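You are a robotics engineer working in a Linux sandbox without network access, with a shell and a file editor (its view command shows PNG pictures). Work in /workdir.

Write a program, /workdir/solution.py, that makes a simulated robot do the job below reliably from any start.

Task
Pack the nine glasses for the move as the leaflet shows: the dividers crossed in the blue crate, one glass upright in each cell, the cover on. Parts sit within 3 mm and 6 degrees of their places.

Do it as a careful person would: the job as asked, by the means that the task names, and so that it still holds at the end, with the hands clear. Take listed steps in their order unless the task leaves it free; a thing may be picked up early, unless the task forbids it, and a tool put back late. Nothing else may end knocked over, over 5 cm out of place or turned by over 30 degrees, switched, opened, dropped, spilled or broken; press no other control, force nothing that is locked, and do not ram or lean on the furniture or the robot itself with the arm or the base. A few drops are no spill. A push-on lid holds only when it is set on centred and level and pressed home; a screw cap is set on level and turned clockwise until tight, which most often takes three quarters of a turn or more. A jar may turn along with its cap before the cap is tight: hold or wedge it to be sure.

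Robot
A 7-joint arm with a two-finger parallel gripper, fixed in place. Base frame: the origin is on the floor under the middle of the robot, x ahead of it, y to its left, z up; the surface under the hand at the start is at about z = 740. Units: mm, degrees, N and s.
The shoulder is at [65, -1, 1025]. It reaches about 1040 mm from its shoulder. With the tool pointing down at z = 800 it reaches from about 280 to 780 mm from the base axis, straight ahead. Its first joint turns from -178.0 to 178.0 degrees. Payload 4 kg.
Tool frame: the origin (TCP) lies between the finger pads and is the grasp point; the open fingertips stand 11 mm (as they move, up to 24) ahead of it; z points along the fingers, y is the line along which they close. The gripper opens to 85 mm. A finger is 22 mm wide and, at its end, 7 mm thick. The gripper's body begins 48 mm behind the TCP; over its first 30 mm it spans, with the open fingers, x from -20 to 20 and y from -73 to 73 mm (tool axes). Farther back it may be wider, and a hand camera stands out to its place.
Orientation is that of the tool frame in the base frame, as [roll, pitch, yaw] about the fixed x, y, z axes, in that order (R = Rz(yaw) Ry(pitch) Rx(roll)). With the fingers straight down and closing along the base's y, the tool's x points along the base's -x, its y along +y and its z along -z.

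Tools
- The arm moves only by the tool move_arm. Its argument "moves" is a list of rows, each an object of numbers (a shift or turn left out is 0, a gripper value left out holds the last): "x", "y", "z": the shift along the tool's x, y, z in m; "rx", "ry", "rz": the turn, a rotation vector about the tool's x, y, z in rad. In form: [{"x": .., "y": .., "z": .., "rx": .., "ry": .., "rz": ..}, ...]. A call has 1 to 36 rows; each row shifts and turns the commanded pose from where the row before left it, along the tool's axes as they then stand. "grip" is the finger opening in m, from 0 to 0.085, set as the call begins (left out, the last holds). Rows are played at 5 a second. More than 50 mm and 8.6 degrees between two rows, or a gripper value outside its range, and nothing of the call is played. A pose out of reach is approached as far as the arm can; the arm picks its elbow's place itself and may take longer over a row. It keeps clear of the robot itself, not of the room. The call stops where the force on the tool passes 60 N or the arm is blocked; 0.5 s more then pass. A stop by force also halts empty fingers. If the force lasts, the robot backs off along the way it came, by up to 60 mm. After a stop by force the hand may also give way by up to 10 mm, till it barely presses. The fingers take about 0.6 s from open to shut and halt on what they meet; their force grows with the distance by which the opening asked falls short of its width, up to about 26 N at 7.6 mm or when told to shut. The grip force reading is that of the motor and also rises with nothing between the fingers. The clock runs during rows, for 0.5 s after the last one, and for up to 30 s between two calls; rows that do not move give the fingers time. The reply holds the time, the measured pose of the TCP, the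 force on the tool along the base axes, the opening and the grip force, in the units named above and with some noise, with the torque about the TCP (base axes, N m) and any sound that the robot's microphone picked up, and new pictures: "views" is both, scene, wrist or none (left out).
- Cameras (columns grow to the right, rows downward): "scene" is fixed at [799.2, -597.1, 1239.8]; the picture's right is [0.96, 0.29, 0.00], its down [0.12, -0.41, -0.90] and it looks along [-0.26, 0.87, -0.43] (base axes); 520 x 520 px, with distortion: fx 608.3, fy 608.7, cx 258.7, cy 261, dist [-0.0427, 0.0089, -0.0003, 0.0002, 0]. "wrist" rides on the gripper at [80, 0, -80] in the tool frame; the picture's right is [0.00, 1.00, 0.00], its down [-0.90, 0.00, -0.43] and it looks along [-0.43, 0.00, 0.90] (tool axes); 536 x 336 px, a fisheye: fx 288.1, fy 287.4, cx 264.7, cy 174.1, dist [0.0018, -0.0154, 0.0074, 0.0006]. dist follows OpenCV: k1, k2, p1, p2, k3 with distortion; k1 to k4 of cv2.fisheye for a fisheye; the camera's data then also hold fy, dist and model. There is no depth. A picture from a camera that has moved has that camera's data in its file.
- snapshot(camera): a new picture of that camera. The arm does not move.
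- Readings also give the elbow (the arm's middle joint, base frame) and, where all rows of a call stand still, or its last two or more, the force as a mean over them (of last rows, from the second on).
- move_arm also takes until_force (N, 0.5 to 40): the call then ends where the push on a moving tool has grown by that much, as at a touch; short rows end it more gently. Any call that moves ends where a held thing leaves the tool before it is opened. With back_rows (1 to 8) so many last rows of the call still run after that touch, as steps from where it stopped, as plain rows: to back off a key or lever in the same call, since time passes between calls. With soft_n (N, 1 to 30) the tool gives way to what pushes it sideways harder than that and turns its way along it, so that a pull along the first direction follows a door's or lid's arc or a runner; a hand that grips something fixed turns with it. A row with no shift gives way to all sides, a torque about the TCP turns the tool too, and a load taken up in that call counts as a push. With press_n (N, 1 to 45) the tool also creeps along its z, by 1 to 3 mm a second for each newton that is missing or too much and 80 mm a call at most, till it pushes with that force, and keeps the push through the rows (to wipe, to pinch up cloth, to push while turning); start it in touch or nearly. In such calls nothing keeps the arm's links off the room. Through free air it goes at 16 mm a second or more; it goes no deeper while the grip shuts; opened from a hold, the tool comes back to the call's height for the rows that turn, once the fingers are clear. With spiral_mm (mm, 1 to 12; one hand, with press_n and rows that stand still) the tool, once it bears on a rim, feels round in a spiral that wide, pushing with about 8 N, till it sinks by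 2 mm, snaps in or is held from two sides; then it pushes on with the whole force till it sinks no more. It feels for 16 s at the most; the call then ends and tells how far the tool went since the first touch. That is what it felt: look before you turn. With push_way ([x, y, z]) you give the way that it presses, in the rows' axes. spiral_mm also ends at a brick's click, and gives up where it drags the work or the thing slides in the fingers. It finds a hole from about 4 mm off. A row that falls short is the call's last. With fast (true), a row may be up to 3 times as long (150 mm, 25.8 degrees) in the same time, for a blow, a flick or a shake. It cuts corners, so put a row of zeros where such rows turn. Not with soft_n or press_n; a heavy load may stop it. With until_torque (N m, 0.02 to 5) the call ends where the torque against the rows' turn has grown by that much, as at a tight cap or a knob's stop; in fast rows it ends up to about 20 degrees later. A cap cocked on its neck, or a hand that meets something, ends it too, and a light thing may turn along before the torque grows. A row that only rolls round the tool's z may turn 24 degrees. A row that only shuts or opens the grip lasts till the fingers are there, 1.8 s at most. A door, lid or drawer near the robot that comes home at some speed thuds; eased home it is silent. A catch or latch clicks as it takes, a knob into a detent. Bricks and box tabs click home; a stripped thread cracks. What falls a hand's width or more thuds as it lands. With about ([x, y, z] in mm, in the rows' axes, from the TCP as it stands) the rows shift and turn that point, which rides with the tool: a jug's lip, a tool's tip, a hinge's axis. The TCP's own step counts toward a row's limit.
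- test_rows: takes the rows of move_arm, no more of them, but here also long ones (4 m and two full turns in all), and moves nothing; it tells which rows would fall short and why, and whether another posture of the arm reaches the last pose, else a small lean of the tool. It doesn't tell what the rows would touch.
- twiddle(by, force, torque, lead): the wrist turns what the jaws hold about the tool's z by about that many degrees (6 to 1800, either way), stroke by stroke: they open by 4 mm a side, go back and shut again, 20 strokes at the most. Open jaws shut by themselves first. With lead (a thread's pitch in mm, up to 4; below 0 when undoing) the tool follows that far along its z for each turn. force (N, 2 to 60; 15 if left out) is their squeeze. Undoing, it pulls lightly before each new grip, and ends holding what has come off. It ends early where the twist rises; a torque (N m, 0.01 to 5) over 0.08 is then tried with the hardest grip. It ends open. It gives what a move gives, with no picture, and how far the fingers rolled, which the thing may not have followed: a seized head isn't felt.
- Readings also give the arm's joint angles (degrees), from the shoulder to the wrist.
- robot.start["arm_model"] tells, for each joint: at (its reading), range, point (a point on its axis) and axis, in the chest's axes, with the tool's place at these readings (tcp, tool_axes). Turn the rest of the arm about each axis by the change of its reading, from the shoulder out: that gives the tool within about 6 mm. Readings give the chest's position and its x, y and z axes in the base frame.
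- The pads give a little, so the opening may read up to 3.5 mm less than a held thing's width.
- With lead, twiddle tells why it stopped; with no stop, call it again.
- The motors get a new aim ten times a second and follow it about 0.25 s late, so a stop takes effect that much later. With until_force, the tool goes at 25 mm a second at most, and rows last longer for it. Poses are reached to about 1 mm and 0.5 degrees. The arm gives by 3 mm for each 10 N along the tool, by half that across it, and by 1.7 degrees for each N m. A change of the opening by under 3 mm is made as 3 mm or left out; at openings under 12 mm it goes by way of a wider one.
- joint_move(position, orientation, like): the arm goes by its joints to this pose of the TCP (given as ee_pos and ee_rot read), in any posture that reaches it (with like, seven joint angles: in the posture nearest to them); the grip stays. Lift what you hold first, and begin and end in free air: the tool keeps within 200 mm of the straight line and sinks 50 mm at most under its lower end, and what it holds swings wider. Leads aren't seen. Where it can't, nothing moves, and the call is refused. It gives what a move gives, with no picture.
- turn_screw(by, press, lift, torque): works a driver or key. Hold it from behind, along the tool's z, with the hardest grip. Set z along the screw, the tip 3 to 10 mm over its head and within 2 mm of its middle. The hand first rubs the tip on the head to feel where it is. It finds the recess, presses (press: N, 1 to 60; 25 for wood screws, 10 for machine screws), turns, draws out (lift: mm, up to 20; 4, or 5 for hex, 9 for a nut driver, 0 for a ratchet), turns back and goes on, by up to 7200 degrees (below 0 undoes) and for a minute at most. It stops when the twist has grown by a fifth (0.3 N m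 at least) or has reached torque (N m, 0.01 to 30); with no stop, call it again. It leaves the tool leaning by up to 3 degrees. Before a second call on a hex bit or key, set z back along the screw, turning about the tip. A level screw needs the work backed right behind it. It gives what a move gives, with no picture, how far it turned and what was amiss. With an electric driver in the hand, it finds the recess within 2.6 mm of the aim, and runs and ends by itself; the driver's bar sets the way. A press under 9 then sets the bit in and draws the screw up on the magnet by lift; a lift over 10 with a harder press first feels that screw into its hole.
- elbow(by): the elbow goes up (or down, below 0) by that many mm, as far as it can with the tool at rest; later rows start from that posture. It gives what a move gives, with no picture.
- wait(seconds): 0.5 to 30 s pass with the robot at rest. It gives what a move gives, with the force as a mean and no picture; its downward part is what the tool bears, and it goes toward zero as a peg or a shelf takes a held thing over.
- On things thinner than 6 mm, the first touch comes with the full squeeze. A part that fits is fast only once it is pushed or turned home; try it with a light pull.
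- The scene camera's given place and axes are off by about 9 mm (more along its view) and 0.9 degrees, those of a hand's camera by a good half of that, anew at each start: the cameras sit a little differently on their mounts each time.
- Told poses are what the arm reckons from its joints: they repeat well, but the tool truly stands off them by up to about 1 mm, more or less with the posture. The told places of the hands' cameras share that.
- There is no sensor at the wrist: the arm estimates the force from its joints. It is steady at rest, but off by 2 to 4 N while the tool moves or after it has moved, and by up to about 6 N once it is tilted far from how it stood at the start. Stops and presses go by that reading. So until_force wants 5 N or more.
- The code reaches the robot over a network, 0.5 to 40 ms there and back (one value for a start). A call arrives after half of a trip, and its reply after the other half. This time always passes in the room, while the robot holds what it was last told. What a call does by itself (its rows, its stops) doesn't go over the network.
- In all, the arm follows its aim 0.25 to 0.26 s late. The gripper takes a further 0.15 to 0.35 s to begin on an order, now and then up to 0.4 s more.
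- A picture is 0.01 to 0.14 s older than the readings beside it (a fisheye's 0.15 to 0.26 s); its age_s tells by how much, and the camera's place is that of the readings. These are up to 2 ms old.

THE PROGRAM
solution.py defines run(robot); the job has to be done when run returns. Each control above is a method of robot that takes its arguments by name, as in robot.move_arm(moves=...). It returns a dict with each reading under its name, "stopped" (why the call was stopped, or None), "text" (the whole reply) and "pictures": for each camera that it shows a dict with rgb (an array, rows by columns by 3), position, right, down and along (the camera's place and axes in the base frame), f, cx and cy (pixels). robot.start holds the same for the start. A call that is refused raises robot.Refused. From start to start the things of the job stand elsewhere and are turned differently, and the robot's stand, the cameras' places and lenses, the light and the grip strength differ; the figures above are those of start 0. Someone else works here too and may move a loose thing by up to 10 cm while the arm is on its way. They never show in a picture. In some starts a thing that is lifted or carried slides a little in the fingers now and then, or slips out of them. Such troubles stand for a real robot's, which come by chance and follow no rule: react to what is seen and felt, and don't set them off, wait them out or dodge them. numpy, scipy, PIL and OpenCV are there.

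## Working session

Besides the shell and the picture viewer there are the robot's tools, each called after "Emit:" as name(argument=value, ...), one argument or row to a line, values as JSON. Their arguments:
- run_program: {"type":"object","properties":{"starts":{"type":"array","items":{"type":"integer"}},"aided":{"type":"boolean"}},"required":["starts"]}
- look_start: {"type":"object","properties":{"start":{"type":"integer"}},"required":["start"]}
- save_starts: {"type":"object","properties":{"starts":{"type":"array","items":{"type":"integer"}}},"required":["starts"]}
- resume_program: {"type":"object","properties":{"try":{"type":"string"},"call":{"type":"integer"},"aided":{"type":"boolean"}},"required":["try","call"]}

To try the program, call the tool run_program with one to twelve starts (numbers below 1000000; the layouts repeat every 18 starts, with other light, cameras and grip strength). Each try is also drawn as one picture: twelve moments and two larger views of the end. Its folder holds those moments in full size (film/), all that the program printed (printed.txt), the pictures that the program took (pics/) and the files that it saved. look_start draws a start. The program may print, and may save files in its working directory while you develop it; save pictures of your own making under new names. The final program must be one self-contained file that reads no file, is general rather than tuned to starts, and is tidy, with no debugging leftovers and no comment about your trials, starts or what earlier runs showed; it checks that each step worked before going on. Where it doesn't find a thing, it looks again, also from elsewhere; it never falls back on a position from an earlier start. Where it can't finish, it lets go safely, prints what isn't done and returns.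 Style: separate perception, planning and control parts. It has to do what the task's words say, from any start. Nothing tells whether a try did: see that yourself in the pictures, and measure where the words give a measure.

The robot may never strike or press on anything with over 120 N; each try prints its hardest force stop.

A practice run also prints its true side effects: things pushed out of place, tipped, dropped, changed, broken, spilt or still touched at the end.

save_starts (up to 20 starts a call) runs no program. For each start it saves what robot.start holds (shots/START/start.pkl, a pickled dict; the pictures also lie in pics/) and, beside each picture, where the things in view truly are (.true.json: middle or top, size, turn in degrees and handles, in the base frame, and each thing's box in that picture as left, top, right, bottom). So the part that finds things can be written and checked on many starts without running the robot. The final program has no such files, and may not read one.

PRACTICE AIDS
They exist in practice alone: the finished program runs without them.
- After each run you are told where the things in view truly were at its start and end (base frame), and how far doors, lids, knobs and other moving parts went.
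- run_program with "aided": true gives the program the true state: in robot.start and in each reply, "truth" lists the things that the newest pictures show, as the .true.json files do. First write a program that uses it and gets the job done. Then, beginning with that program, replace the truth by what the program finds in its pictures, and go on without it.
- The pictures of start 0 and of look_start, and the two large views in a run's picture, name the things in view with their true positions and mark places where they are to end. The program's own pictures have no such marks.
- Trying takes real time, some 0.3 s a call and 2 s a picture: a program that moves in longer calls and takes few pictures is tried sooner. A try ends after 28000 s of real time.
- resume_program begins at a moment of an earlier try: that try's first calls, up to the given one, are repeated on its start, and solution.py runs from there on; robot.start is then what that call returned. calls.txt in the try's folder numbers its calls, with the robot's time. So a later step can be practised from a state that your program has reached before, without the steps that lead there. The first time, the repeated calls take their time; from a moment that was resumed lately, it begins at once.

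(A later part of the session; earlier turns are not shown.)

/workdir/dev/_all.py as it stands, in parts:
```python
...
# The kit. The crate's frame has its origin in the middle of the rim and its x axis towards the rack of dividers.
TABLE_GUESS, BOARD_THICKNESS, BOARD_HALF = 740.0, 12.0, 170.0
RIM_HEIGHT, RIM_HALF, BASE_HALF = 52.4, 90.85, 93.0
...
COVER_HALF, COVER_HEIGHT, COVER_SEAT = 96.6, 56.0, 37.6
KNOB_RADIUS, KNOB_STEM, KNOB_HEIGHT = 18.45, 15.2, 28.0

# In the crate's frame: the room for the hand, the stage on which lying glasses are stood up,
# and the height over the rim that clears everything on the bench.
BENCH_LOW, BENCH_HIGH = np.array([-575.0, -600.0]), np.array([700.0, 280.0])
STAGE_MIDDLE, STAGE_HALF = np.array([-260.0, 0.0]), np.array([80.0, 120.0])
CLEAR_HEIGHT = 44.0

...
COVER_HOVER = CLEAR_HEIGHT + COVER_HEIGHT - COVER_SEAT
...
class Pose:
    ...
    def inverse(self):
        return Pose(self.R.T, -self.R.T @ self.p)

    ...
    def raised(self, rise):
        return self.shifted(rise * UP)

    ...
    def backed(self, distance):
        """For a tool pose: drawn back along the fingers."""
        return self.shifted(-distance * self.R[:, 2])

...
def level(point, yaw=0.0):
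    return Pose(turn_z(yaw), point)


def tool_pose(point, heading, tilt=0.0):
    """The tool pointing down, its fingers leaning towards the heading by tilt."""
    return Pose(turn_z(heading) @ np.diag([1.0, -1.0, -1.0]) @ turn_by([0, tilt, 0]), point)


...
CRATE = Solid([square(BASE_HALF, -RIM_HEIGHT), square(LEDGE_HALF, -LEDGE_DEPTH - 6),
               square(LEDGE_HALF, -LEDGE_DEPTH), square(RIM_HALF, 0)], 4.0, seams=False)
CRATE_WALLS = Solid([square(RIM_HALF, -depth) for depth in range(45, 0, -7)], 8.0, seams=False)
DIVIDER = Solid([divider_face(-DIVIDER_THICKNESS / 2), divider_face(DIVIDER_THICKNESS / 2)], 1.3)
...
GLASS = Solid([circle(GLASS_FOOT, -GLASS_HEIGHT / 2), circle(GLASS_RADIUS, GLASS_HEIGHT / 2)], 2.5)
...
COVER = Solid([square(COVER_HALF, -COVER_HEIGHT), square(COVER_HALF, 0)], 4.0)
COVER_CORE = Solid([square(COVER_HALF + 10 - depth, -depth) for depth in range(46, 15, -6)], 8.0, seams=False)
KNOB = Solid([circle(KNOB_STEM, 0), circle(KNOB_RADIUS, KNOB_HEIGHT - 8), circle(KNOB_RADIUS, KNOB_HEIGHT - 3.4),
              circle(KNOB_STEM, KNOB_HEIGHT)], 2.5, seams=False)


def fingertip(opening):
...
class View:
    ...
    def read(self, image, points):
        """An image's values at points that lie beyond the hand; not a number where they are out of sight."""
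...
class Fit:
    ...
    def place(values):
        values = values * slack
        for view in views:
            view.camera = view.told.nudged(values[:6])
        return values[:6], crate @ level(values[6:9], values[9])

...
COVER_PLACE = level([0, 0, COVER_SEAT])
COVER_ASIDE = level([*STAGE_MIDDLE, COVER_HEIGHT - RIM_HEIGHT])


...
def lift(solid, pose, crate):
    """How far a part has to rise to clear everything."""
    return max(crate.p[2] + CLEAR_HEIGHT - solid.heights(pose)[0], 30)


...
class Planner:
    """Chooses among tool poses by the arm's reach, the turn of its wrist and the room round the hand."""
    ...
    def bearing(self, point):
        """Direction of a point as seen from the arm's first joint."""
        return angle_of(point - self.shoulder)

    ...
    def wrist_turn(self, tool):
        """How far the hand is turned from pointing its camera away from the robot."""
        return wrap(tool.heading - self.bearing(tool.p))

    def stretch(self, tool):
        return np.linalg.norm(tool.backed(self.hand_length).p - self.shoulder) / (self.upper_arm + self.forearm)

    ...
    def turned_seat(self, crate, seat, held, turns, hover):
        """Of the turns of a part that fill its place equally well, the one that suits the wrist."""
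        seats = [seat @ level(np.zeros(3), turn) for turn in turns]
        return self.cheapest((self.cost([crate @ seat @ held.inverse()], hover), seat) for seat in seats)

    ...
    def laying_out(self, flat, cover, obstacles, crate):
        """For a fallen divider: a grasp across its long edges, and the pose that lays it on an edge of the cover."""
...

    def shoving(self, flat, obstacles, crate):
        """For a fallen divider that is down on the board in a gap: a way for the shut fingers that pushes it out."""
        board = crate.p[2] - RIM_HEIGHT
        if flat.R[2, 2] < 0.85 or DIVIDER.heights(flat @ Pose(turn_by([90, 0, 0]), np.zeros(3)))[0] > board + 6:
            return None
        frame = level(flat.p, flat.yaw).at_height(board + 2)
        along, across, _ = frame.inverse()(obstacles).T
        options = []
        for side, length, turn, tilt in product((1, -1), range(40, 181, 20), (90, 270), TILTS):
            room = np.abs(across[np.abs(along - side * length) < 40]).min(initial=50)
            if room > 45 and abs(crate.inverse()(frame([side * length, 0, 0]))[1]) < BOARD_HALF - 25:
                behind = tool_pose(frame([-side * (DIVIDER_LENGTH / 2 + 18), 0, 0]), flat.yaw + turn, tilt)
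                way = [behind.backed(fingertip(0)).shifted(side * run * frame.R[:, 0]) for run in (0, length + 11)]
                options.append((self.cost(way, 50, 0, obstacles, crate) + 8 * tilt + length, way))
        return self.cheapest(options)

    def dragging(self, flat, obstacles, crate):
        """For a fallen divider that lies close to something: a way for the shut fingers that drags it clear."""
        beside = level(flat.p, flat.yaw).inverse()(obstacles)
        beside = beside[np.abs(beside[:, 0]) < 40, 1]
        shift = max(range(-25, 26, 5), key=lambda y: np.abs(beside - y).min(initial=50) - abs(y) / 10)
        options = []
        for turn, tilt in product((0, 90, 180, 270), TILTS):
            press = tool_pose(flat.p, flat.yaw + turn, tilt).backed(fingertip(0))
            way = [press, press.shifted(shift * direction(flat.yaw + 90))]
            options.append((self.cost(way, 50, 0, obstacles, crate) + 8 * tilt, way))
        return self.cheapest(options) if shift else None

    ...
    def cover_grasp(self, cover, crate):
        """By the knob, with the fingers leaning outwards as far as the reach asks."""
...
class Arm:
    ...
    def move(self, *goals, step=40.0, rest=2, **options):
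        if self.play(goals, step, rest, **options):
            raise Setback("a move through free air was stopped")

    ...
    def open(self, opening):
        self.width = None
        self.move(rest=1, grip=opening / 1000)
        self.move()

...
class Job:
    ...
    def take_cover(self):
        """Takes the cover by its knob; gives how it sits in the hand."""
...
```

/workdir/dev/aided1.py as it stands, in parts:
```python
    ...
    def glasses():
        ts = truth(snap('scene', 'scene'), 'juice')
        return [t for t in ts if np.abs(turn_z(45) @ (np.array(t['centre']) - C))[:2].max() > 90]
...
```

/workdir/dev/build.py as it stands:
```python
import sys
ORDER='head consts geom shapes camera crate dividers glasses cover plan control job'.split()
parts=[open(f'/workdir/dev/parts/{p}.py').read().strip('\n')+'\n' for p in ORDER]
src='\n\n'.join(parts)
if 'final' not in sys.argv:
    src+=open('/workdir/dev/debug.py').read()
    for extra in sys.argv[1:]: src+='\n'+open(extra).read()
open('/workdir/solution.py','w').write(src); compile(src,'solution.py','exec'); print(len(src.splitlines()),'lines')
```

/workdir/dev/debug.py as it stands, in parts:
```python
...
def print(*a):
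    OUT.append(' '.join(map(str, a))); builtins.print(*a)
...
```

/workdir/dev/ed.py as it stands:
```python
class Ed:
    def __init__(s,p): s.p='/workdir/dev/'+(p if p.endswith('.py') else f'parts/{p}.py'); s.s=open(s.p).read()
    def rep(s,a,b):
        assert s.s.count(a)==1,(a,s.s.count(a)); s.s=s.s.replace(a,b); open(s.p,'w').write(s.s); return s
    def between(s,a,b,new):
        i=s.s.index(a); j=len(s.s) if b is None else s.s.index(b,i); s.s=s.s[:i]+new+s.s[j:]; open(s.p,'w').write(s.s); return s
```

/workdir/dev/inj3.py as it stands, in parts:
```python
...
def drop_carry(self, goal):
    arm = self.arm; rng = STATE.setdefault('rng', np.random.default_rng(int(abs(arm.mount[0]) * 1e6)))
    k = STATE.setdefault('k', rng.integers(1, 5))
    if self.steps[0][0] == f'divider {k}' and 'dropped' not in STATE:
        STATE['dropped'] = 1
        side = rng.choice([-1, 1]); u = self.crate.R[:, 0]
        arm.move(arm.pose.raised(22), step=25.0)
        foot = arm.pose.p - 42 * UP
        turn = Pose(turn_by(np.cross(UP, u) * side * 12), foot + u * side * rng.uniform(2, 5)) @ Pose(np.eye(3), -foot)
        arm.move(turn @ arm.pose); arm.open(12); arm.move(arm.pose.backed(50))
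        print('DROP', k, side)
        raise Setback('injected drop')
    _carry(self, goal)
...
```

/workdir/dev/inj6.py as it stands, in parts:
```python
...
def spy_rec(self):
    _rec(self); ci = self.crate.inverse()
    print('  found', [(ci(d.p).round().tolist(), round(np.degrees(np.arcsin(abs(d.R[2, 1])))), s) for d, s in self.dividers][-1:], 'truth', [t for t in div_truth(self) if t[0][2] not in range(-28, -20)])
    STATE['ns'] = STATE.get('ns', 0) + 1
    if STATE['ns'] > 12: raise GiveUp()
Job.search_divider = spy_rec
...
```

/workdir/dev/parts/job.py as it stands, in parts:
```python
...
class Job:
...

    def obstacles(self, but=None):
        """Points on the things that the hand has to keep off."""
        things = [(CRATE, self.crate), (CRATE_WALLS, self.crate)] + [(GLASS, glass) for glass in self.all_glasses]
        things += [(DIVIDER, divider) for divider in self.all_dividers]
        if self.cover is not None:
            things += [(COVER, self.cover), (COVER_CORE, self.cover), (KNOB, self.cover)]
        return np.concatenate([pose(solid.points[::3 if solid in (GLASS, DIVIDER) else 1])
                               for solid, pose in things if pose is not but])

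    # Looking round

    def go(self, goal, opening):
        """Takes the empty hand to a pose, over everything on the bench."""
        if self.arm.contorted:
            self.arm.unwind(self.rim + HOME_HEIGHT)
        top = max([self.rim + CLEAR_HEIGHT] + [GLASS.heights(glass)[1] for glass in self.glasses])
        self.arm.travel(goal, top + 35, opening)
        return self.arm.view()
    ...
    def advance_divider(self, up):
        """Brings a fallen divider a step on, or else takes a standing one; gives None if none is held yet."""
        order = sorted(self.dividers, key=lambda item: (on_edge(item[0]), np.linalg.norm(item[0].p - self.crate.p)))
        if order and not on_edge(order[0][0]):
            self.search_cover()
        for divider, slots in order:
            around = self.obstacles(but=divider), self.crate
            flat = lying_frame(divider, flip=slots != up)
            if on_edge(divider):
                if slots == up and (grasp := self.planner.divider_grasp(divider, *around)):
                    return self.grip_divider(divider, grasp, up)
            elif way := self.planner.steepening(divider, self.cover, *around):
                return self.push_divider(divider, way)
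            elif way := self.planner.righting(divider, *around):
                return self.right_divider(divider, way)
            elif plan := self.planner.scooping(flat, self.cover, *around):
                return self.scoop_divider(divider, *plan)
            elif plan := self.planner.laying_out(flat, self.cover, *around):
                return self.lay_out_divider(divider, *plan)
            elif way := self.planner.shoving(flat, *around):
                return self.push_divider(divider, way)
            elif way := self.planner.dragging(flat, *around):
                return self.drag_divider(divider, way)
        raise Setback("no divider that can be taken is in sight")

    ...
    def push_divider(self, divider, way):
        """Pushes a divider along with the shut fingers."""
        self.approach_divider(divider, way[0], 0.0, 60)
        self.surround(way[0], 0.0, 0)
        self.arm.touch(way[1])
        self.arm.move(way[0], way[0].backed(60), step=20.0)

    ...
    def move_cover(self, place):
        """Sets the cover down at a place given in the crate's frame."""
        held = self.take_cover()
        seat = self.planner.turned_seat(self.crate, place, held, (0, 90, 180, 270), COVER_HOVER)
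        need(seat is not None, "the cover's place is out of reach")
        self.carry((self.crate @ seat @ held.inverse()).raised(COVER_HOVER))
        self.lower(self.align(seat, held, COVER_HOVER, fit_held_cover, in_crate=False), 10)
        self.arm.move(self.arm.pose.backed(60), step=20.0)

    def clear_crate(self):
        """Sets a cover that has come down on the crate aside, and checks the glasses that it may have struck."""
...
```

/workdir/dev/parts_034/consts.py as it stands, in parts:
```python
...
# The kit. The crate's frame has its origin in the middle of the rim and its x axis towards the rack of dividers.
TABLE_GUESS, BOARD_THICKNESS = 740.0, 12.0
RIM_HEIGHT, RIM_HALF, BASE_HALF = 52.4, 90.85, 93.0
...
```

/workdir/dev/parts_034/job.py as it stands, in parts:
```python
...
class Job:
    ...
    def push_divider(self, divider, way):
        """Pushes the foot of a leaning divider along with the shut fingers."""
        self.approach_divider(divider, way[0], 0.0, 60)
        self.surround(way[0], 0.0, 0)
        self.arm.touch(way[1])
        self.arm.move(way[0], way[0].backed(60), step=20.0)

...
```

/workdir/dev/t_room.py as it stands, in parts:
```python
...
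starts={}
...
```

```bash
cd /workdir/dev; cat > e1.py <<'E'
from ed import Ed
p=Ed('plan')
p.between('    def shoving(self','    def dragging(self','''    def making_room(self, flat, cover, obstacles, crate):
        """For a fallen divider that cannot be laid out with the cover where it is: a better place for the cover."""
        flat = level(flat.p, flat.yaw)
        taken = np.concatenate([obstacles, flat(DIVIDER.points[:, [0, 2, 1]])])

        def serves(place):
            return self.laying_out(flat, place, np.concatenate([obstacles, place(COVER_POINTS)]), crate)

        def free(place):
            return np.abs(place.inverse()(taken)[:, :2]).max(axis=1).min() > COVER_HALF + 5

        places = () if serves(cover) else COVER_BY_RACK
        return next((place for place in places if free(crate @ place) and serves(crate @ place)), None)

''')
p.rep('''        """For a fallen divider that lies close to something: a way for the shut fingers that drags it clear."""
        beside = level(flat.p, flat.yaw).inverse()(obstacles)
        beside = beside[np.abs(beside[:, 0]) < 40, 1]
        shift = max(range(-25, 26, 5), key=lambda y: np.abs(beside - y).min(initial=50) - abs(y) / 10)
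''','''        """For a fallen divider: a way for the shut fingers that drags it clear of its neighbours, or else nearer."""
        frame = level(flat.p, flat.yaw).inverse()
        beside, nearer = frame(obstacles), np.sign(frame(self.shoulder)[1])
        beside = beside[np.abs(beside[:, 0]) < 40, 1]
        shift = max(range(-25, 26, 5), key=lambda y: np.abs(beside - y).min(initial=50) + nearer * y / 10)
''')
p.rep('''COVER_ASIDE = level([*STAGE_MIDDLE, COVER_HEIGHT - RIM_HEIGHT])
''','''
# Where the cover may be set down for a while: on the stage, or beyond the rack.
COVER_ASIDE, *COVER_BY_RACK = (level([*spot, COVER_HEIGHT - RIM_HEIGHT]) for spot in (STAGE_MIDDLE, *COVER_SPOTS))
''')
c=Ed('consts')
c.rep("TABLE_GUESS, BOARD_THICKNESS, BOARD_HALF = 740.0, 12.0, 170.0","TABLE_GUESS, BOARD_THICKNESS = 740.0, 12.0")
c.rep('''# In the crate's frame: the room for the hand, the stage on which lying glasses are stood up,
# and the height over the rim that clears everything on the bench.
''','''# In the crate's frame: the room for the hand, the stage on which lying glasses are stood up, spots beyond the rack
# at which the board bears the cover, and the height over the rim that clears everything on the bench.
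''')
c.rep("CLEAR_HEIGHT = 44.0","COVER_SPOTS = [(438.0, -62.0), (425.0, -62.0), (360.0, -115.0)]\nCLEAR_HEIGHT = 44.0")
Ed('shapes').rep('''KNOB_HEIGHT)], 2.5, seams=False)
''','''KNOB_HEIGHT)], 2.5, seams=False)
COVER_POINTS = np.concatenate([COVER.points, COVER_CORE.points, KNOB.points])
''')
j=Ed('job')
j.between('    def obstacles(self','    # Looking round','''    def obstacles(self, *but):
        """Points on the things that the hand has to keep off."""
        things = [(CRATE.points, self.crate), (CRATE_WALLS.points, self.crate), (COVER_POINTS, self.cover)]
        things += [(GLASS.points[::3], glass) for glass in self.all_glasses]
        things += [(DIVIDER.points[::3], divider) for divider in self.all_dividers]
        return np.concatenate([pose(points) for points, pose in things if pose not in (None, *but)])

''')
j.s=j.s.replace('obstacles(but=','obstacles(')
j.rep('''            elif way := self.planner.shoving(flat, *around):
                return self.push_divider(divider, way)
''','''            elif place := self.planner.making_room(flat, self.cover, self.obstacles(divider, self.cover), self.crate):
                self.divider_spot = divider.p
                return self.move_cover(place)
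''')
j.rep('"""Pushes a divider along with the shut fingers."""','"""Pushes the foot of a leaning divider along with the shut fingers."""')
j.rep('''fit_held_cover, in_crate=False), 10)
        self.arm.move(self.arm.pose.backed(60), step=20.0)
''','''fit_held_cover, in_crate=False), 10)
        self.cover = self.crate @ seat
        self.arm.move(self.arm.pose.backed(60), step=20.0)
''')
E
python e1.py; grep -n "obstacles(" parts/job.py; sed -i 's/def obstacles(self, \*but)/def obstacles(self, *left_out)/; s/(None, \*but)/(None, *left_out)/' parts/job.py; python build.py inj3b.py;  awk 'length>120' parts/*.py
```

```text
65:    def obstacles(self, *but):
224:            around = self.obstacles(divider), self.crate
237:            elif place := self.planner.making_room(flat, self.cover, self.obstacles(divider, self.cover), self.crate):
390:            around = self.obstacles(glass), self.crate
446:        grasp = self.planner.glass_grasp(glass, GLASS_SEATS[cell], self.obstacles(glass), self.crate)
1892 lines
```

Emit:
run_program(
  starts=[92,94,97],
  aided=true,
)

```text
start 92: the program ran to its end; ended at 722 s after 394 calls; force stops 0; side effects: none; picture: runs/040_start92/film.png
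truly, at the start (base frame, mm): card divider middle [610.0, 104.0, 777.0], turned 45.0 degrees; card divider middle [632.0, 82.0, 777.0], turned 45.0 degrees; card divider middle [654.0, 60.0, 777.0], turned 45.0 degrees; card divider middle [676.0, 38.0, 777.0], turned 45.0 degrees; juice glass middle [191.0, 361.0, 791.0], turned -45.0 degrees; juice glass middle [243.0, 405.0, 791.0], turned -32.0 degrees; juice glass middle [254.0, 613.0, 764.0], turned -137.0 degrees; juice glass middle [248.0, 288.0, 791.0], turned 132.0 degrees; juice glass middle [310.0, 361.0, 791.0], turned -45.0 degrees; juice glass middle [369.0, 420.0, 791.0], turned -45.0 degrees; juice glass middle [217.0, 574.0, 764.0], turned 37.0 degrees; juice glass middle [122.0, 491.0, 764.0], turned 40.0 degrees; juice glass middle [428.0, 361.0, 791.0], turned -45.0 degrees; crate cover middle [718.0, -117.0, 794.0], turned -147.0 degrees
truly, at the end (base frame, mm): card divider middle [530.0, 227.0, 782.0], turned -45.0 degrees; card divider middle [488.0, 184.0, 782.0], turned -45.0 degrees; card divider middle [530.0, 185.0, 782.0], turned 45.0 degrees; card divider middle [696.0, 19.0, 765.0], turned 36.0 degrees; juice glass middle [191.0, 361.0, 791.0], turned -45.0 degrees; juice glass middle [243.0, 404.0, 791.0], turned -32.0 degrees; juice glass middle [254.0, 613.0, 764.0], turned -137.0 degrees; juice glass middle [248.0, 288.0, 791.0], turned 132.0 degrees; juice glass middle [310.0, 361.0, 791.0], turned -45.0 degrees; juice glass middle [369.0, 420.0, 791.0], turned -45.0 degrees; juice glass middle [217.0, 574.0, 764.0], turned 37.0 degrees; juice glass middle [122.0, 491.0, 764.0], turned 40.0 degrees; juice glass middle [428.0, 361.0, 791.0], turned -45.0 degrees; crate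 cover middle [724.0, -129.0, 794.0], turned -148.0 degrees; black work board middle [534.0, 180.0, 754.0], turned -45.0 degrees; glass crate middle [509.0, 205.0, 779.0], turned -45.0 degrees
DROP 4 1
divider 4: injected drop
  found [([263.0, -1.0, -39.0], 71, True)] truth [([262.0, -1.0, -39.0], 36.0, 73)]
divider 4: the cover's place is out of reach
  found [([264.0, -1.0, -40.0], 72, True)] truth [([263.0, -0.0, -39.0], 36.0, 73)]
divider 4: the cover's place is out of reach
  found [([264.0, -1.0, -39.0], 72, True)] truth [([263.0, -1.0, -39.0], 36.0, 73)]
divider 4: the cover's place is out of reach
  found [([264.0, -0.0, -39.0], 72, True)] truth [([263.0, 0.0, -39.0], 36.0, 73)]
divider 4: the cover's place is out of reach
  found [([264.0, 0.0, -39.0], 72, True)] truth [([263.0, 0.0, -39.0], 36.0, 73)]
divider 4: the cover's place is out of reach
  found [([263.0, -0.0, -39.0], 72, True)] truth [([263.0, 0.0, -39.0], 36.0, 73)]
divider 4: the cover's place is out of reach
  found [([264.0, -0.0, -39.0], 72, True)] truth [([263.0, 0.0, -39.0], 36.0, 73)]
divider 4: the cover's place is out of reach
  found [([264.0, 1.0, -39.0], 72, True)] truth [([263.0, 1.0, -39.0], 36.0, 73)]
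divider 4: the cover's place is out of reach
  found [([264.0, -1.0, -39.0], 71, True)] truth [([263.0, -0.0, -39.0], 36.0, 73)]
divider 4: the cover's place is out of reach
Not done: divider 4, glass 1, glass 2, glass 3, glass 4, glass 5, glass 6, glass 7, glass 8, glass 9, checking the cells, the cover
elbow [-311. -515.  396.] time 721.9 j7 139.2 pics 111

start 94: the program ran to its end; ended at 267 s after 168 calls; force stops 0; side effects: none; picture: runs/040_start94/film.png
truly, at the start (base frame, mm): card divider middle [539.0, 175.0, 777.0], turned 45.0 degrees; card divider middle [561.0, 153.0, 777.0], turned 45.0 degrees; card divider middle [583.0, 131.0, 777.0], turned 45.0 degrees; card divider middle [605.0, 109.0, 777.0], turned 45.0 degrees; juice glass middle [95.0, 480.0, 791.0], turned -55.0 degrees; juice glass middle [216.0, 513.0, 791.0], turned -31.0 degrees; juice glass middle [181.0, 678.0, 764.0], turned 41.0 degrees; juice glass middle [180.0, 372.0, 791.0], turned -45.0 degrees; juice glass middle [239.0, 431.0, 791.0], turned -45.0 degrees; juice glass middle [298.0, 491.0, 791.0], turned -45.0 degrees; juice glass middle [230.0, 287.0, 791.0], turned -102.0 degrees; juice glass middle [274.0, 220.0, 791.0], turned -133.0 degrees; juice glass middle [358.0, 431.0, 791.0], turned -45.0 degrees; crate cover middle [745.0, 20.0, 794.0], turned 54.0 degrees; glass crate middle [438.0, 276.0, 779.0], turned -45.0 degrees; black work board middle [463.0, 251.0, 754.0], turned -45.0 degrees
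truly, at the end (base frame, mm): card divider middle [459.0, 297.0, 782.0], turned -45.0 degrees; card divider middle [417.0, 254.0, 782.0], turned -45.0 degrees; card divider middle [459.0, 254.0, 782.0], turned 45.0 degrees; card divider middle [417.0, 296.0, 782.0], turned 45.0 degrees; juice glass middle [95.0, 480.0, 791.0], turned -55.0 degrees; juice glass middle [216.0, 513.0, 791.0], turned -31.0 degrees; juice glass middle [181.0, 678.0, 764.0], turned 41.0 degrees; juice glass middle [180.0, 372.0, 791.0], turned -45.0 degrees; juice glass middle [239.0, 431.0, 791.0], turned -45.0 degrees; juice glass middle [298.0, 491.0, 791.0], turned -45.0 degrees; juice glass middle [230.0, 287.0, 791.0], turned -102.0 degrees; juice glass middle [274.0, 220.0, 791.0], turned -133.0 degrees; juice glass middle [358.0, 431.0, 791.0], turned -45.0 degrees; crate cover middle [745.0, 20.0, 794.0], turned 54.0 degrees; glass crate middle [438.0, 276.0, 779.0], turned -45.0 degrees; black work board middle [463.0, 251.0, 754.0], turned -45.0 degrees
DROP 4 1
divider 4: injected drop
  found [([234.0, -1.0, -28.0], 0, False)] truth []
dividers [([-1.0, 29.0, -22.0], -45.0, 0), ([-0.0, -31.0, -22.0], -45.0, 0), ([30.0, -1.0, -22.0], 45.0, 180), ([-30.0, -1.0, -22.0], 45.0, 180)]
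Not done: glass 1
elbow [-260. -538.  456.] time 267.1 j7 133.0 pics 41

start 97: the program ran to its end; ended at 483 s after 279 calls; force stops 0; side effects: none; picture: runs/040_start97/film.png
truly, at the start (base frame, mm): card divider middle [575.0, 210.0, 777.0], turned 45.0 degrees; card divider middle [597.0, 188.0, 777.0], turned 45.0 degrees; card divider middle [619.0, 166.0, 777.0], turned 45.0 degrees; card divider middle [641.0, 144.0, 777.0], turned 45.0 degrees; juice glass middle [167.0, 452.0, 791.0], turned -126.0 degrees; juice glass middle [122.0, 514.0, 791.0], turned 62.0 degrees; juice glass middle [276.0, 663.0, 791.0], turned -57.0 degrees; juice glass middle [242.0, 386.0, 791.0], turned -35.0 degrees; juice glass middle [274.0, 467.0, 791.0], turned -45.0 degrees; juice glass middle [334.0, 526.0, 791.0], turned -45.0 degrees; juice glass middle [386.0, 188.0, 791.0], turned -60.0 degrees; juice glass middle [108.0, 618.0, 764.0], turned -136.0 degrees; juice glass middle [328.0, 407.0, 791.0], turned -146.0 degrees; crate cover middle [745.0, 7.0, 794.0], turned -49.0 degrees; glass crate middle [474.0, 311.0, 779.0], turned -45.0 degrees
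truly, at the end (base frame, mm): card divider middle [495.0, 333.0, 782.0], turned -45.0 degrees; card divider middle [453.0, 290.0, 782.0], turned -45.0 degrees; card divider middle [495.0, 290.0, 782.0], turned 45.0 degrees; card divider middle [453.0, 332.0, 782.0], turned 45.0 degrees; juice glass middle [167.0, 452.0, 791.0], turned -126.0 degrees; juice glass middle [122.0, 514.0, 791.0], turned 62.0 degrees; juice glass middle [276.0, 663.0, 791.0], turned -57.0 degrees; juice glass middle [242.0, 386.0, 791.0], turned -35.0 degrees; juice glass middle [274.0, 467.0, 791.0], turned -45.0 degrees; juice glass middle [334.0, 526.0, 791.0], turned -45.0 degrees; juice glass middle [386.0, 188.0, 791.0], turned -60.0 degrees; juice glass middle [108.0, 618.0, 764.0], turned -136.0 degrees; juice glass middle [328.0, 407.0, 791.0], turned -146.0 degrees; crate cover middle [746.0, -32.0, 794.0], turned -43.0 degrees; glass crate middle [474.0, 312.0, 779.0], turned -45.0 degrees; black work board middle [498.0, 287.0, 754.0], turned -45.0 degrees
DROP 4 1
divider 4: injected drop
  found [([271.0, -0.0, -42.0], 69, True)] truth [([271.0, -1.0, -43.0], 45.0, 71)]
  found [([271.0, -0.0, -42.0], 69, True)] truth [([271.0, -1.0, -43.0], 45.0, 71)]
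  found [([259.0, -1.0, -39.0], 63, True)] truth [([260.0, -1.0, -40.0], 45.0, 64)]
  found [([247.0, -0.0, -34.0], 89, False)] truth [([247.0, -1.0, -35.0], 45.0, 90)]
  found [([437.0, -141.0, 7.0], 89, True)] truth [([437.0, -142.0, 7.0], -43.0, 90)]
dividers [([0.0, 29.0, -23.0], -45.0, 0), ([1.0, -31.0, -23.0], -45.0, 0), ([31.0, -1.0, -23.0], 45.0, 180), ([-29.0, -1.0, -23.0], 45.0, 180)]
Not done: glass 1
elbow [-241. -590.  380.] time 483.0 j7 131.6 pics 71
```

```bash
cd /workdir/dev; cat > e1.py <<'E'
from ed import Ed
p=Ed('plan')
p.between('    def cover_grasp(self',None,'''    def cover_grasp(self, cover, place, crate):
        """By the knob, with the fingers leaning outwards as far as the reach asks, there and at its next place."""
        heading, rise = self.bearing(cover.p) - cover.yaw, lift(COVER, cover, crate)
        for tilt, turn in product(range(0, 50, 5), (0, 20, -20)):
            grip = tool_pose([0, 0, KNOB_HEIGHT + min(tilt / 10, 2)], heading + turn, tilt)
            if self.stretch((cover @ grip).raised(rise)) < 0.93:
                if self.turned_seat(crate, place, grip.inverse(), QUARTERS, COVER_HOVER + 20):
                    return cover @ grip
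        return None
''')
j=Ed('job')
j.rep('''    def take_cover(self):
        """Takes the cover by its knob; gives how it sits in the hand."""
        grasp = self.planner.cover_grasp(self.cover, self.crate)
''','''    def take_cover(self, place):
        """Takes the cover by its knob, for a move to a place; gives how it sits in the hand."""
        grasp = self.planner.cover_grasp(self.cover, place, self.crate)
''')
j.rep("held = self.take_cover()","held = self.take_cover(place)")
j.rep("        self.take_cover()\n","        self.take_cover(COVER_PLACE)\n")
j.rep("held, (0, 90, 180, 270), COVER_HOVER)","held, QUARTERS, COVER_HOVER)")
p.s=p.s.replace("(0, 90, 180, 270)","QUARTERS"); open(p.p,'w').write(p.s)
c=Ed('consts')
c.rep('''# The leans of the fingers that a grasp may have, and the turns at which they fit between packed glasses.
TILTS, DIAGONALS = (0, 6, 12, 18), (45, 135, 225, 315)''','''# The leans of the fingers that a grasp may have, the quarter turns, and the turns that fit between packed glasses.
TILTS, QUARTERS, DIAGONALS = (0, 6, 12, 18), (0, 90, 180, 270), (45, 135, 225, 315)''')
E
python e1.py; awk 'length>120' parts/*.py; cat > t.py <<'E'
exec(open('t_room.py').read().split('Z=COVER')[0])
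for lay,(k,T,S) in sorted(starts.items()):
    P=Planner(S); c=T['glass crate']['centre']; crate=level([c[0],c[1],804.5],-45)
    cv=T['crate cover']; nat=level([*cv['centre'][:2],808],cv['yaw'])
    f=lambda g: None if g is None else (round(np.linalg.norm(g.lean)),round(P.wrist_turn(g)))
    old=next(t for t in range(0,50,5) if P.stretch((nat@tool_pose([0,0,KNOB_HEIGHT+min(t/10,2)],P.bearing(nat.p)-nat.yaw,t)).raised(lift(COVER,nat,crate)))<0.93)
    print(lay,c[:2],old,[f(P.cover_grasp(nat,pl,crate)) for pl in (COVER_PLACE,*COVER_BY_RACK)],'back',[f(P.cover_grasp(crate@pl,COVER_PLACE,crate)) for pl in (COVER_PLACE,COVER_ASIDE,*COVER_BY_RACK)],f(P.cover_grasp(crate@COVER_PLACE,COVER_ASIDE,crate)))
E
python t.py; sed -e "s/STATE.setdefault('k', rng.integers(1, 5))/4/" -e "s/side = rng.choice(\[-1, 1\])/side = 1 if self.crate.p[0] < 520 else -1/" inj3.py > inj3b.py; python build.py inj3b.py
```

```text
17
1 [615.0, 241.0] 30 [(30, 0), (35, 0), (30, 0), (30, 0)] back [(0, 0), (0, 0), (35, 0), (35, 0), (20, 0)] (0, 0)
2 [509.0, 205.0] 5 [(5, 0), (15, 0), (10, 0), (5, 0)] back [(0, 0), (0, 0), (15, 0), (15, 0), (0, 0)] (0, 0)
3 [544.0, 170.0] 25 [(25, 0), (25, 20), (25, 0), (25, 0)] back [(0, 0), (0, 0), (25, 0), (25, 0), (10, 0)] (0, 0)
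4 [438.0, 276.0] 10 [(10, 0), (10, 0), (10, 0), (10, 0)] back [(0, 0), (0, 0), (5, 0), (0, 0), (0, 0)] (0, 0)
5 [403.0, 311.0] 0 [(0, 0), (0, 0), (0, 0), (0, 0)] back [(0, 0), (0, 0), (0, 0), (0, 0), (0, 0)] (0, 0)
6 [509.0, 276.0] 15 [(15, 0), (15, 0), (15, 0), (15, 0)] back [(0, 0), (0, 0), (15, 0), (15, 0), (0, 0)] (0, 0)
7 [474.0, 311.0] 10 [(10, 0), (10, 0), (10, 0), (10, 0)] back [(0, 0), (0, 0), (10, 0), (5, 0), (0, 0)] (0, 0)
8 [509.0, 205.0] 15 [(15, 0), (15, 0), (15, 0), (15, 0)] back [(0, 0), (0, 0), (15, 0), (15, 0), (0, 0)] (0, 0)
9 [544.0, 170.0] 25 [(25, 0), (25, 0), (25, 0), (25, 0)] back [(0, 0), (0, 0), (25, 0), (25, 0), (10, 0)] (0, 0)
10 [509.0, 205.0] 15 [(15, 0), (15, 0), (15, 0), (15, 0)] back [(0, 0), (0, 0), (15, 0), (15, 0), (0, 0)] (0, 0)
11 [580.0, 276.0] 25 [(25, 0), (25, 0), (25, 0), (25, 0)] back [(0, 0), (0, 0), (30, 0), (25, 0), (10, 0)] (0, 0)
12 [544.0, 170.0] 35 [(35, 0), (35, 0), (35, 0), (35, 20)] back [(0, 0), (0, 0), (25, 0), (25, 0), (10, 0)] (0, 0)
13 [509.0, 347.0] 15 [(15, 0), (15, 0), (15, 0), (15, 0)] back [(0, 0), (0, 0), (15, 0), (15, 0), (0, 0)] (0, 0)
14 [615.0, 241.0] 30 [(30, 0), (35, -20), (30, -20), (30, 0)] back [(0, 0), (0, 0), (35, 0), (35, 0), (20, 0)] (0, 0)
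15 [474.0, 241.0] 10 [(10, 0), (10, 0), (10, 0), (10, 0)] back [(0, 0), (0, 0), (10, 0), (10, 0), (0, 0)] (0, 0)
16 [474.0, 241.0] 20 [(20, 0), (20, 0), (20, 0), (20, 0)] back [(0, 0), (0, 0), (10, 0), (10, 0), (0, 0)] (0, 0)
17 [403.0, 311.0] 0 [(0, 0), (0, 0), (0, 0), (0, 0)] back [(0, 0), (0, 0), (0, 0), (0, 0), (0, 0)] (0, 0)
1893 lines
```

Emit:
run_program(
  starts=[92,99,86,83],
  aided=true,
)

```text
start 92: the program ran to its end; ended at 482 s after 275 calls; force stops 0; side effects: none; picture: runs/041_start92/film.png
truly, at the start (base frame, mm): card divider middle [610.0, 104.0, 777.0], turned 45.0 degrees; card divider middle [632.0, 82.0, 777.0], turned 45.0 degrees; card divider middle [654.0, 60.0, 777.0], turned 45.0 degrees; card divider middle [676.0, 38.0, 777.0], turned 45.0 degrees; juice glass middle [191.0, 361.0, 791.0], turned -45.0 degrees; juice glass middle [243.0, 405.0, 791.0], turned -32.0 degrees; juice glass middle [254.0, 613.0, 764.0], turned -137.0 degrees; juice glass middle [248.0, 288.0, 791.0], turned 132.0 degrees; juice glass middle [310.0, 361.0, 791.0], turned -45.0 degrees; juice glass middle [369.0, 420.0, 791.0], turned -45.0 degrees; juice glass middle [217.0, 574.0, 764.0], turned 37.0 degrees; juice glass middle [122.0, 491.0, 764.0], turned 40.0 degrees; juice glass middle [428.0, 361.0, 791.0], turned -45.0 degrees; crate cover middle [718.0, -117.0, 794.0], turned -147.0 degrees
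truly, at the end (base frame, mm): card divider middle [530.0, 226.0, 782.0], turned -45.0 degrees; card divider middle [488.0, 184.0, 782.0], turned -45.0 degrees; card divider middle [530.0, 184.0, 782.0], turned 45.0 degrees; card divider middle [488.0, 226.0, 782.0], turned -135.0 degrees; juice glass middle [191.0, 361.0, 791.0], turned -45.0 degrees; juice glass middle [243.0, 405.0, 791.0], turned -32.0 degrees; juice glass middle [254.0, 613.0, 764.0], turned -137.0 degrees; juice glass middle [248.0, 288.0, 791.0], turned 132.0 degrees; juice glass middle [310.0, 361.0, 791.0], turned -45.0 degrees; juice glass middle [369.0, 420.0, 791.0], turned -45.0 degrees; juice glass middle [217.0, 574.0, 764.0], turned 37.0 degrees; juice glass middle [122.0, 491.0, 764.0], turned 40.0 degrees; juice glass middle [428.0, 361.0, 791.0], turned -45.0 degrees; crate cover middle [778.0, -141.0, 794.0], turned -134.0 degrees; glass crate middle [509.0, 205.0, 779.0], turned -45.0 degrees; black work board middle [534.0, 180.0, 754.0], turned -45.0 degrees
DROP 4 1
divider 4: injected drop
  found [([261.0, -0.0, -22.0], 57, False)] truth []
  found [([268.0, -1.0, -41.0], 70, True)] truth [([267.0, -0.0, -41.0], 43.0, 71)]
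  found [([254.0, -0.0, -38.0], 59, True)] truth [([253.0, -0.0, -37.0], 45.0, 59)]
  found [([247.0, 0.0, -34.0], 90, True)] truth [([246.0, 1.0, -34.0], 45.0, 90)]
  found [([344.0, -96.0, 7.0], 89, False)] truth [([344.0, -95.0, 8.0], -133.0, 90)]
dividers [([-1.0, 30.0, -22.0], -45.0, 0), ([-1.0, -30.0, -22.0], -45.0, 0), ([29.0, -0.0, -22.0], 45.0, 180), ([-31.0, 0.0, -22.0], -135.0, 180)]
Not done: glass 1
elbow [-311. -516.  380.] time 482.3 j7 139.2 pics 71

start 99: the program ran to its end; ended at 407 s after 238 calls; force stops 0; side effects: none; picture: runs/041_start99/film.png
truly, at the start (base frame, mm): card divider middle [646.0, 69.0, 777.0], turned 45.0 degrees; card divider middle [667.0, 47.0, 777.0], turned 45.0 degrees; card divider middle [689.0, 25.0, 777.0], turned 45.0 degrees; card divider middle [711.0, 3.0, 777.0], turned 45.0 degrees; juice glass middle [223.0, 296.0, 791.0], turned 74.0 degrees; juice glass middle [286.0, 385.0, 791.0], turned -45.0 degrees; juice glass middle [345.0, 444.0, 791.0], turned -45.0 degrees; juice glass middle [299.0, 233.0, 791.0], turned 95.0 degrees; juice glass middle [380.0, 304.0, 791.0], turned 156.0 degrees; juice glass middle [404.0, 385.0, 791.0], turned -45.0 degrees; juice glass middle [128.0, 433.0, 764.0], turned 12.0 degrees; juice glass middle [361.0, 131.0, 791.0], turned -70.0 degrees; juice glass middle [609.0, 303.0, 791.0], turned 139.0 degrees; crate cover middle [836.0, -82.0, 794.0], turned 123.0 degrees; glass crate middle [544.0, 170.0, 779.0], turned -45.0 degrees; black work board middle [569.0, 145.0, 754.0], turned -45.0 degrees
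truly, at the end (base frame, mm): card divider middle [565.0, 190.0, 782.0], turned -45.0 degrees; card divider middle [523.0, 148.0, 782.0], turned -45.0 degrees; card divider middle [565.0, 148.0, 782.0], turned 45.0 degrees; card divider middle [523.0, 190.0, 782.0], turned 45.0 degrees; juice glass middle [223.0, 296.0, 791.0], turned 74.0 degrees; juice glass middle [286.0, 385.0, 791.0], turned -45.0 degrees; juice glass middle [345.0, 444.0, 791.0], turned -45.0 degrees; juice glass middle [299.0, 233.0, 791.0], turned 95.0 degrees; juice glass middle [380.0, 304.0, 791.0], turned 156.0 degrees; juice glass middle [404.0, 385.0, 791.0], turned -45.0 degrees; juice glass middle [128.0, 433.0, 764.0], turned 12.0 degrees; juice glass middle [361.0, 131.0, 791.0], turned -70.0 degrees; juice glass middle [609.0, 303.0, 791.0], turned 139.0 degrees; crate cover middle [719.0, -166.0, 794.0], turned 135.0 degrees; glass crate middle [544.0, 170.0, 779.0], turned -45.0 degrees; black work board middle [569.0, 145.0, 754.0], turned -45.0 degrees
DROP 4 -1
divider 4: injected drop
  found [([200.0, -1.0, -34.0], 89, False)] truth [([200.0, -1.0, -35.0], 45.0, 90)]
  found [([200.0, -1.0, -34.0], 89, False)] truth [([200.0, -1.0, -35.0], 45.0, 90)]
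  found [([269.0, -113.0, 7.0], 90, False)] truth [([269.0, -113.0, 7.0], 45.0, 90)]
dividers [([0.0, 28.0, -23.0], -45.0, 0), ([0.0, -31.0, -23.0], -45.0, 0), ([30.0, -1.0, -23.0], 45.0, 180), ([-29.0, -1.0, -23.0], 45.0, 180)]
Not done: glass 1
elbow [-329. -548.  344.] time 406.8 j7 121.5 pics 57

start 86: the program ran to its end; ended at 395 s after 236 calls; force stops 0; side effects: none; picture: runs/041_start86/film.png
truly, at the start (base frame, mm): card divider middle [716.0, 139.0, 777.0], turned 45.0 degrees; card divider middle [738.0, 118.0, 777.0], turned 45.0 degrees; card divider middle [760.0, 96.0, 777.0], turned 45.0 degrees; card divider middle [782.0, 74.0, 777.0], turned 45.0 degrees; juice glass middle [458.0, 375.0, 791.0], turned 153.0 degrees; juice glass middle [329.0, 490.0, 791.0], turned -39.0 degrees; juice glass middle [416.0, 515.0, 791.0], turned -45.0 degrees; juice glass middle [356.0, 337.0, 791.0], turned -45.0 degrees; juice glass middle [378.0, 425.0, 791.0], turned 180.0 degrees; juice glass middle [475.0, 455.0, 791.0], turned -45.0 degrees; juice glass middle [561.0, 77.0, 791.0], turned -37.0 degrees; juice glass middle [488.0, 150.0, 791.0], turned -128.0 degrees; juice glass middle [193.0, 478.0, 764.0], turned -136.0 degrees; crate cover middle [861.0, -65.0, 794.0], turned -168.0 degrees; glass crate middle [615.0, 241.0, 779.0], turned -45.0 degrees; black work board middle [640.0, 216.0, 754.0], turned -45.0 degrees
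truly, at the end (base frame, mm): card divider middle [636.0, 262.0, 782.0], turned -45.0 degrees; card divider middle [594.0, 219.0, 782.0], turned -45.0 degrees; card divider middle [636.0, 219.0, 782.0], turned 45.0 degrees; card divider middle [594.0, 261.0, 782.0], turned 45.0 degrees; juice glass middle [458.0, 375.0, 791.0], turned 153.0 degrees; juice glass middle [329.0, 490.0, 791.0], turned -39.0 degrees; juice glass middle [416.0, 515.0, 791.0], turned -45.0 degrees; juice glass middle [356.0, 337.0, 791.0], turned -45.0 degrees; juice glass middle [378.0, 425.0, 791.0], turned 180.0 degrees; juice glass middle [475.0, 455.0, 791.0], turned -45.0 degrees; juice glass middle [561.0, 77.0, 791.0], turned -37.0 degrees; juice glass middle [488.0, 150.0, 791.0], turned -128.0 degrees; juice glass middle [193.0, 478.0, 764.0], turned -136.0 degrees; crate cover middle [789.0, -96.0, 794.0], turned -135.0 degrees; glass crate middle [615.0, 241.0, 779.0], turned -45.0 degrees; black work board middle [640.0, 216.0, 754.0], turned -45.0 degrees
DROP 4 -1
divider 4: injected drop
  found [([202.0, -1.0, -34.0], 89, False)] truth [([202.0, -1.0, -35.0], 45.0, 90)]
  found [([202.0, -1.0, -34.0], 90, False)] truth [([202.0, -1.0, -35.0], 45.0, 90)]
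  found [([270.0, -151.0, 7.0], 90, False)] truth [([269.0, -151.0, 7.0], 45.0, 90)]
dividers [([-1.0, 29.0, -23.0], -45.0, 0), ([-1.0, -31.0, -23.0], -45.0, 0), ([29.0, -1.0, -23.0], 45.0, 180), ([-30.0, -1.0, -23.0], 45.0, 180)]
Not done: glass 1
elbow [-334. -538.  346.] time 394.7 j7 121.8 pics 57

start 83: the program ran to its end; ended at 281 s after 166 calls; force stops 0; side effects: none; picture: runs/041_start83/film.png
truly, at the start (base frame, mm): card divider middle [681.0, 175.0, 777.0], turned 45.0 degrees; card divider middle [703.0, 153.0, 777.0], turned 45.0 degrees; card divider middle [725.0, 131.0, 777.0], turned 45.0 degrees; card divider middle [747.0, 109.0, 777.0], turned 45.0 degrees; juice glass middle [250.0, 409.0, 791.0], turned 51.0 degrees; juice glass middle [326.0, 508.0, 791.0], turned 122.0 degrees; juice glass middle [380.0, 550.0, 791.0], turned -45.0 degrees; juice glass middle [321.0, 372.0, 791.0], turned -45.0 degrees; juice glass middle [380.0, 431.0, 791.0], turned -45.0 degrees; juice glass middle [440.0, 491.0, 791.0], turned -45.0 degrees; juice glass middle [164.0, 528.0, 764.0], turned -128.0 degrees; juice glass middle [516.0, 105.0, 791.0], turned 116.0 degrees; juice glass middle [295.0, 586.0, 779.0], turned 145.0 degrees; crate cover middle [837.0, -42.0, 794.0], turned -144.0 degrees
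truly, at the end (base frame, mm): card divider middle [601.0, 297.0, 782.0], turned -45.0 degrees; card divider middle [559.0, 255.0, 782.0], turned -45.0 degrees; card divider middle [602.0, 255.0, 782.0], turned 45.0 degrees; card divider middle [558.0, 298.0, 782.0], turned 45.0 degrees; juice glass middle [250.0, 409.0, 791.0], turned 51.0 degrees; juice glass middle [326.0, 508.0, 791.0], turned 122.0 degrees; juice glass middle [380.0, 550.0, 791.0], turned -45.0 degrees; juice glass middle [321.0, 372.0, 791.0], turned -45.0 degrees; juice glass middle [380.0, 431.0, 791.0], turned -45.0 degrees; juice glass middle [440.0, 491.0, 791.0], turned -45.0 degrees; juice glass middle [164.0, 528.0, 764.0], turned -128.0 degrees; juice glass middle [516.0, 105.0, 791.0], turned 116.0 degrees; juice glass middle [295.0, 586.0, 779.0], turned 145.0 degrees; crate cover middle [837.0, -42.0, 794.0], turned -144.0 degrees; glass crate middle [580.0, 276.0, 779.0], turned -45.0 degrees; black work board middle [605.0, 251.0, 754.0], turned -45.0 degrees
DROP 4 -1
divider 4: injected drop
  found [([237.0, -1.0, -28.0], 1, False)] truth []
dividers [([0.0, 30.0, -22.0], -45.0, 0), ([0.0, -30.0, -22.0], -45.0, 0), ([31.0, 1.0, -22.0], 45.0, 180), ([-31.0, -0.0, -22.0], 45.0, 180)]
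Not done: glass 1
elbow [-300. -532.  398.] time 280.6 j7 127.9 pics 41
```

```bash
cd /workdir/dev; cp -r parts parts_041; sed -e 's/^FIX = .*/FIX = {}/' -e 's/> 12: raise/> 9: raise/' inj6.py > inj6b.py; python build.py inj6b.py
```

```text
1893 lines
```

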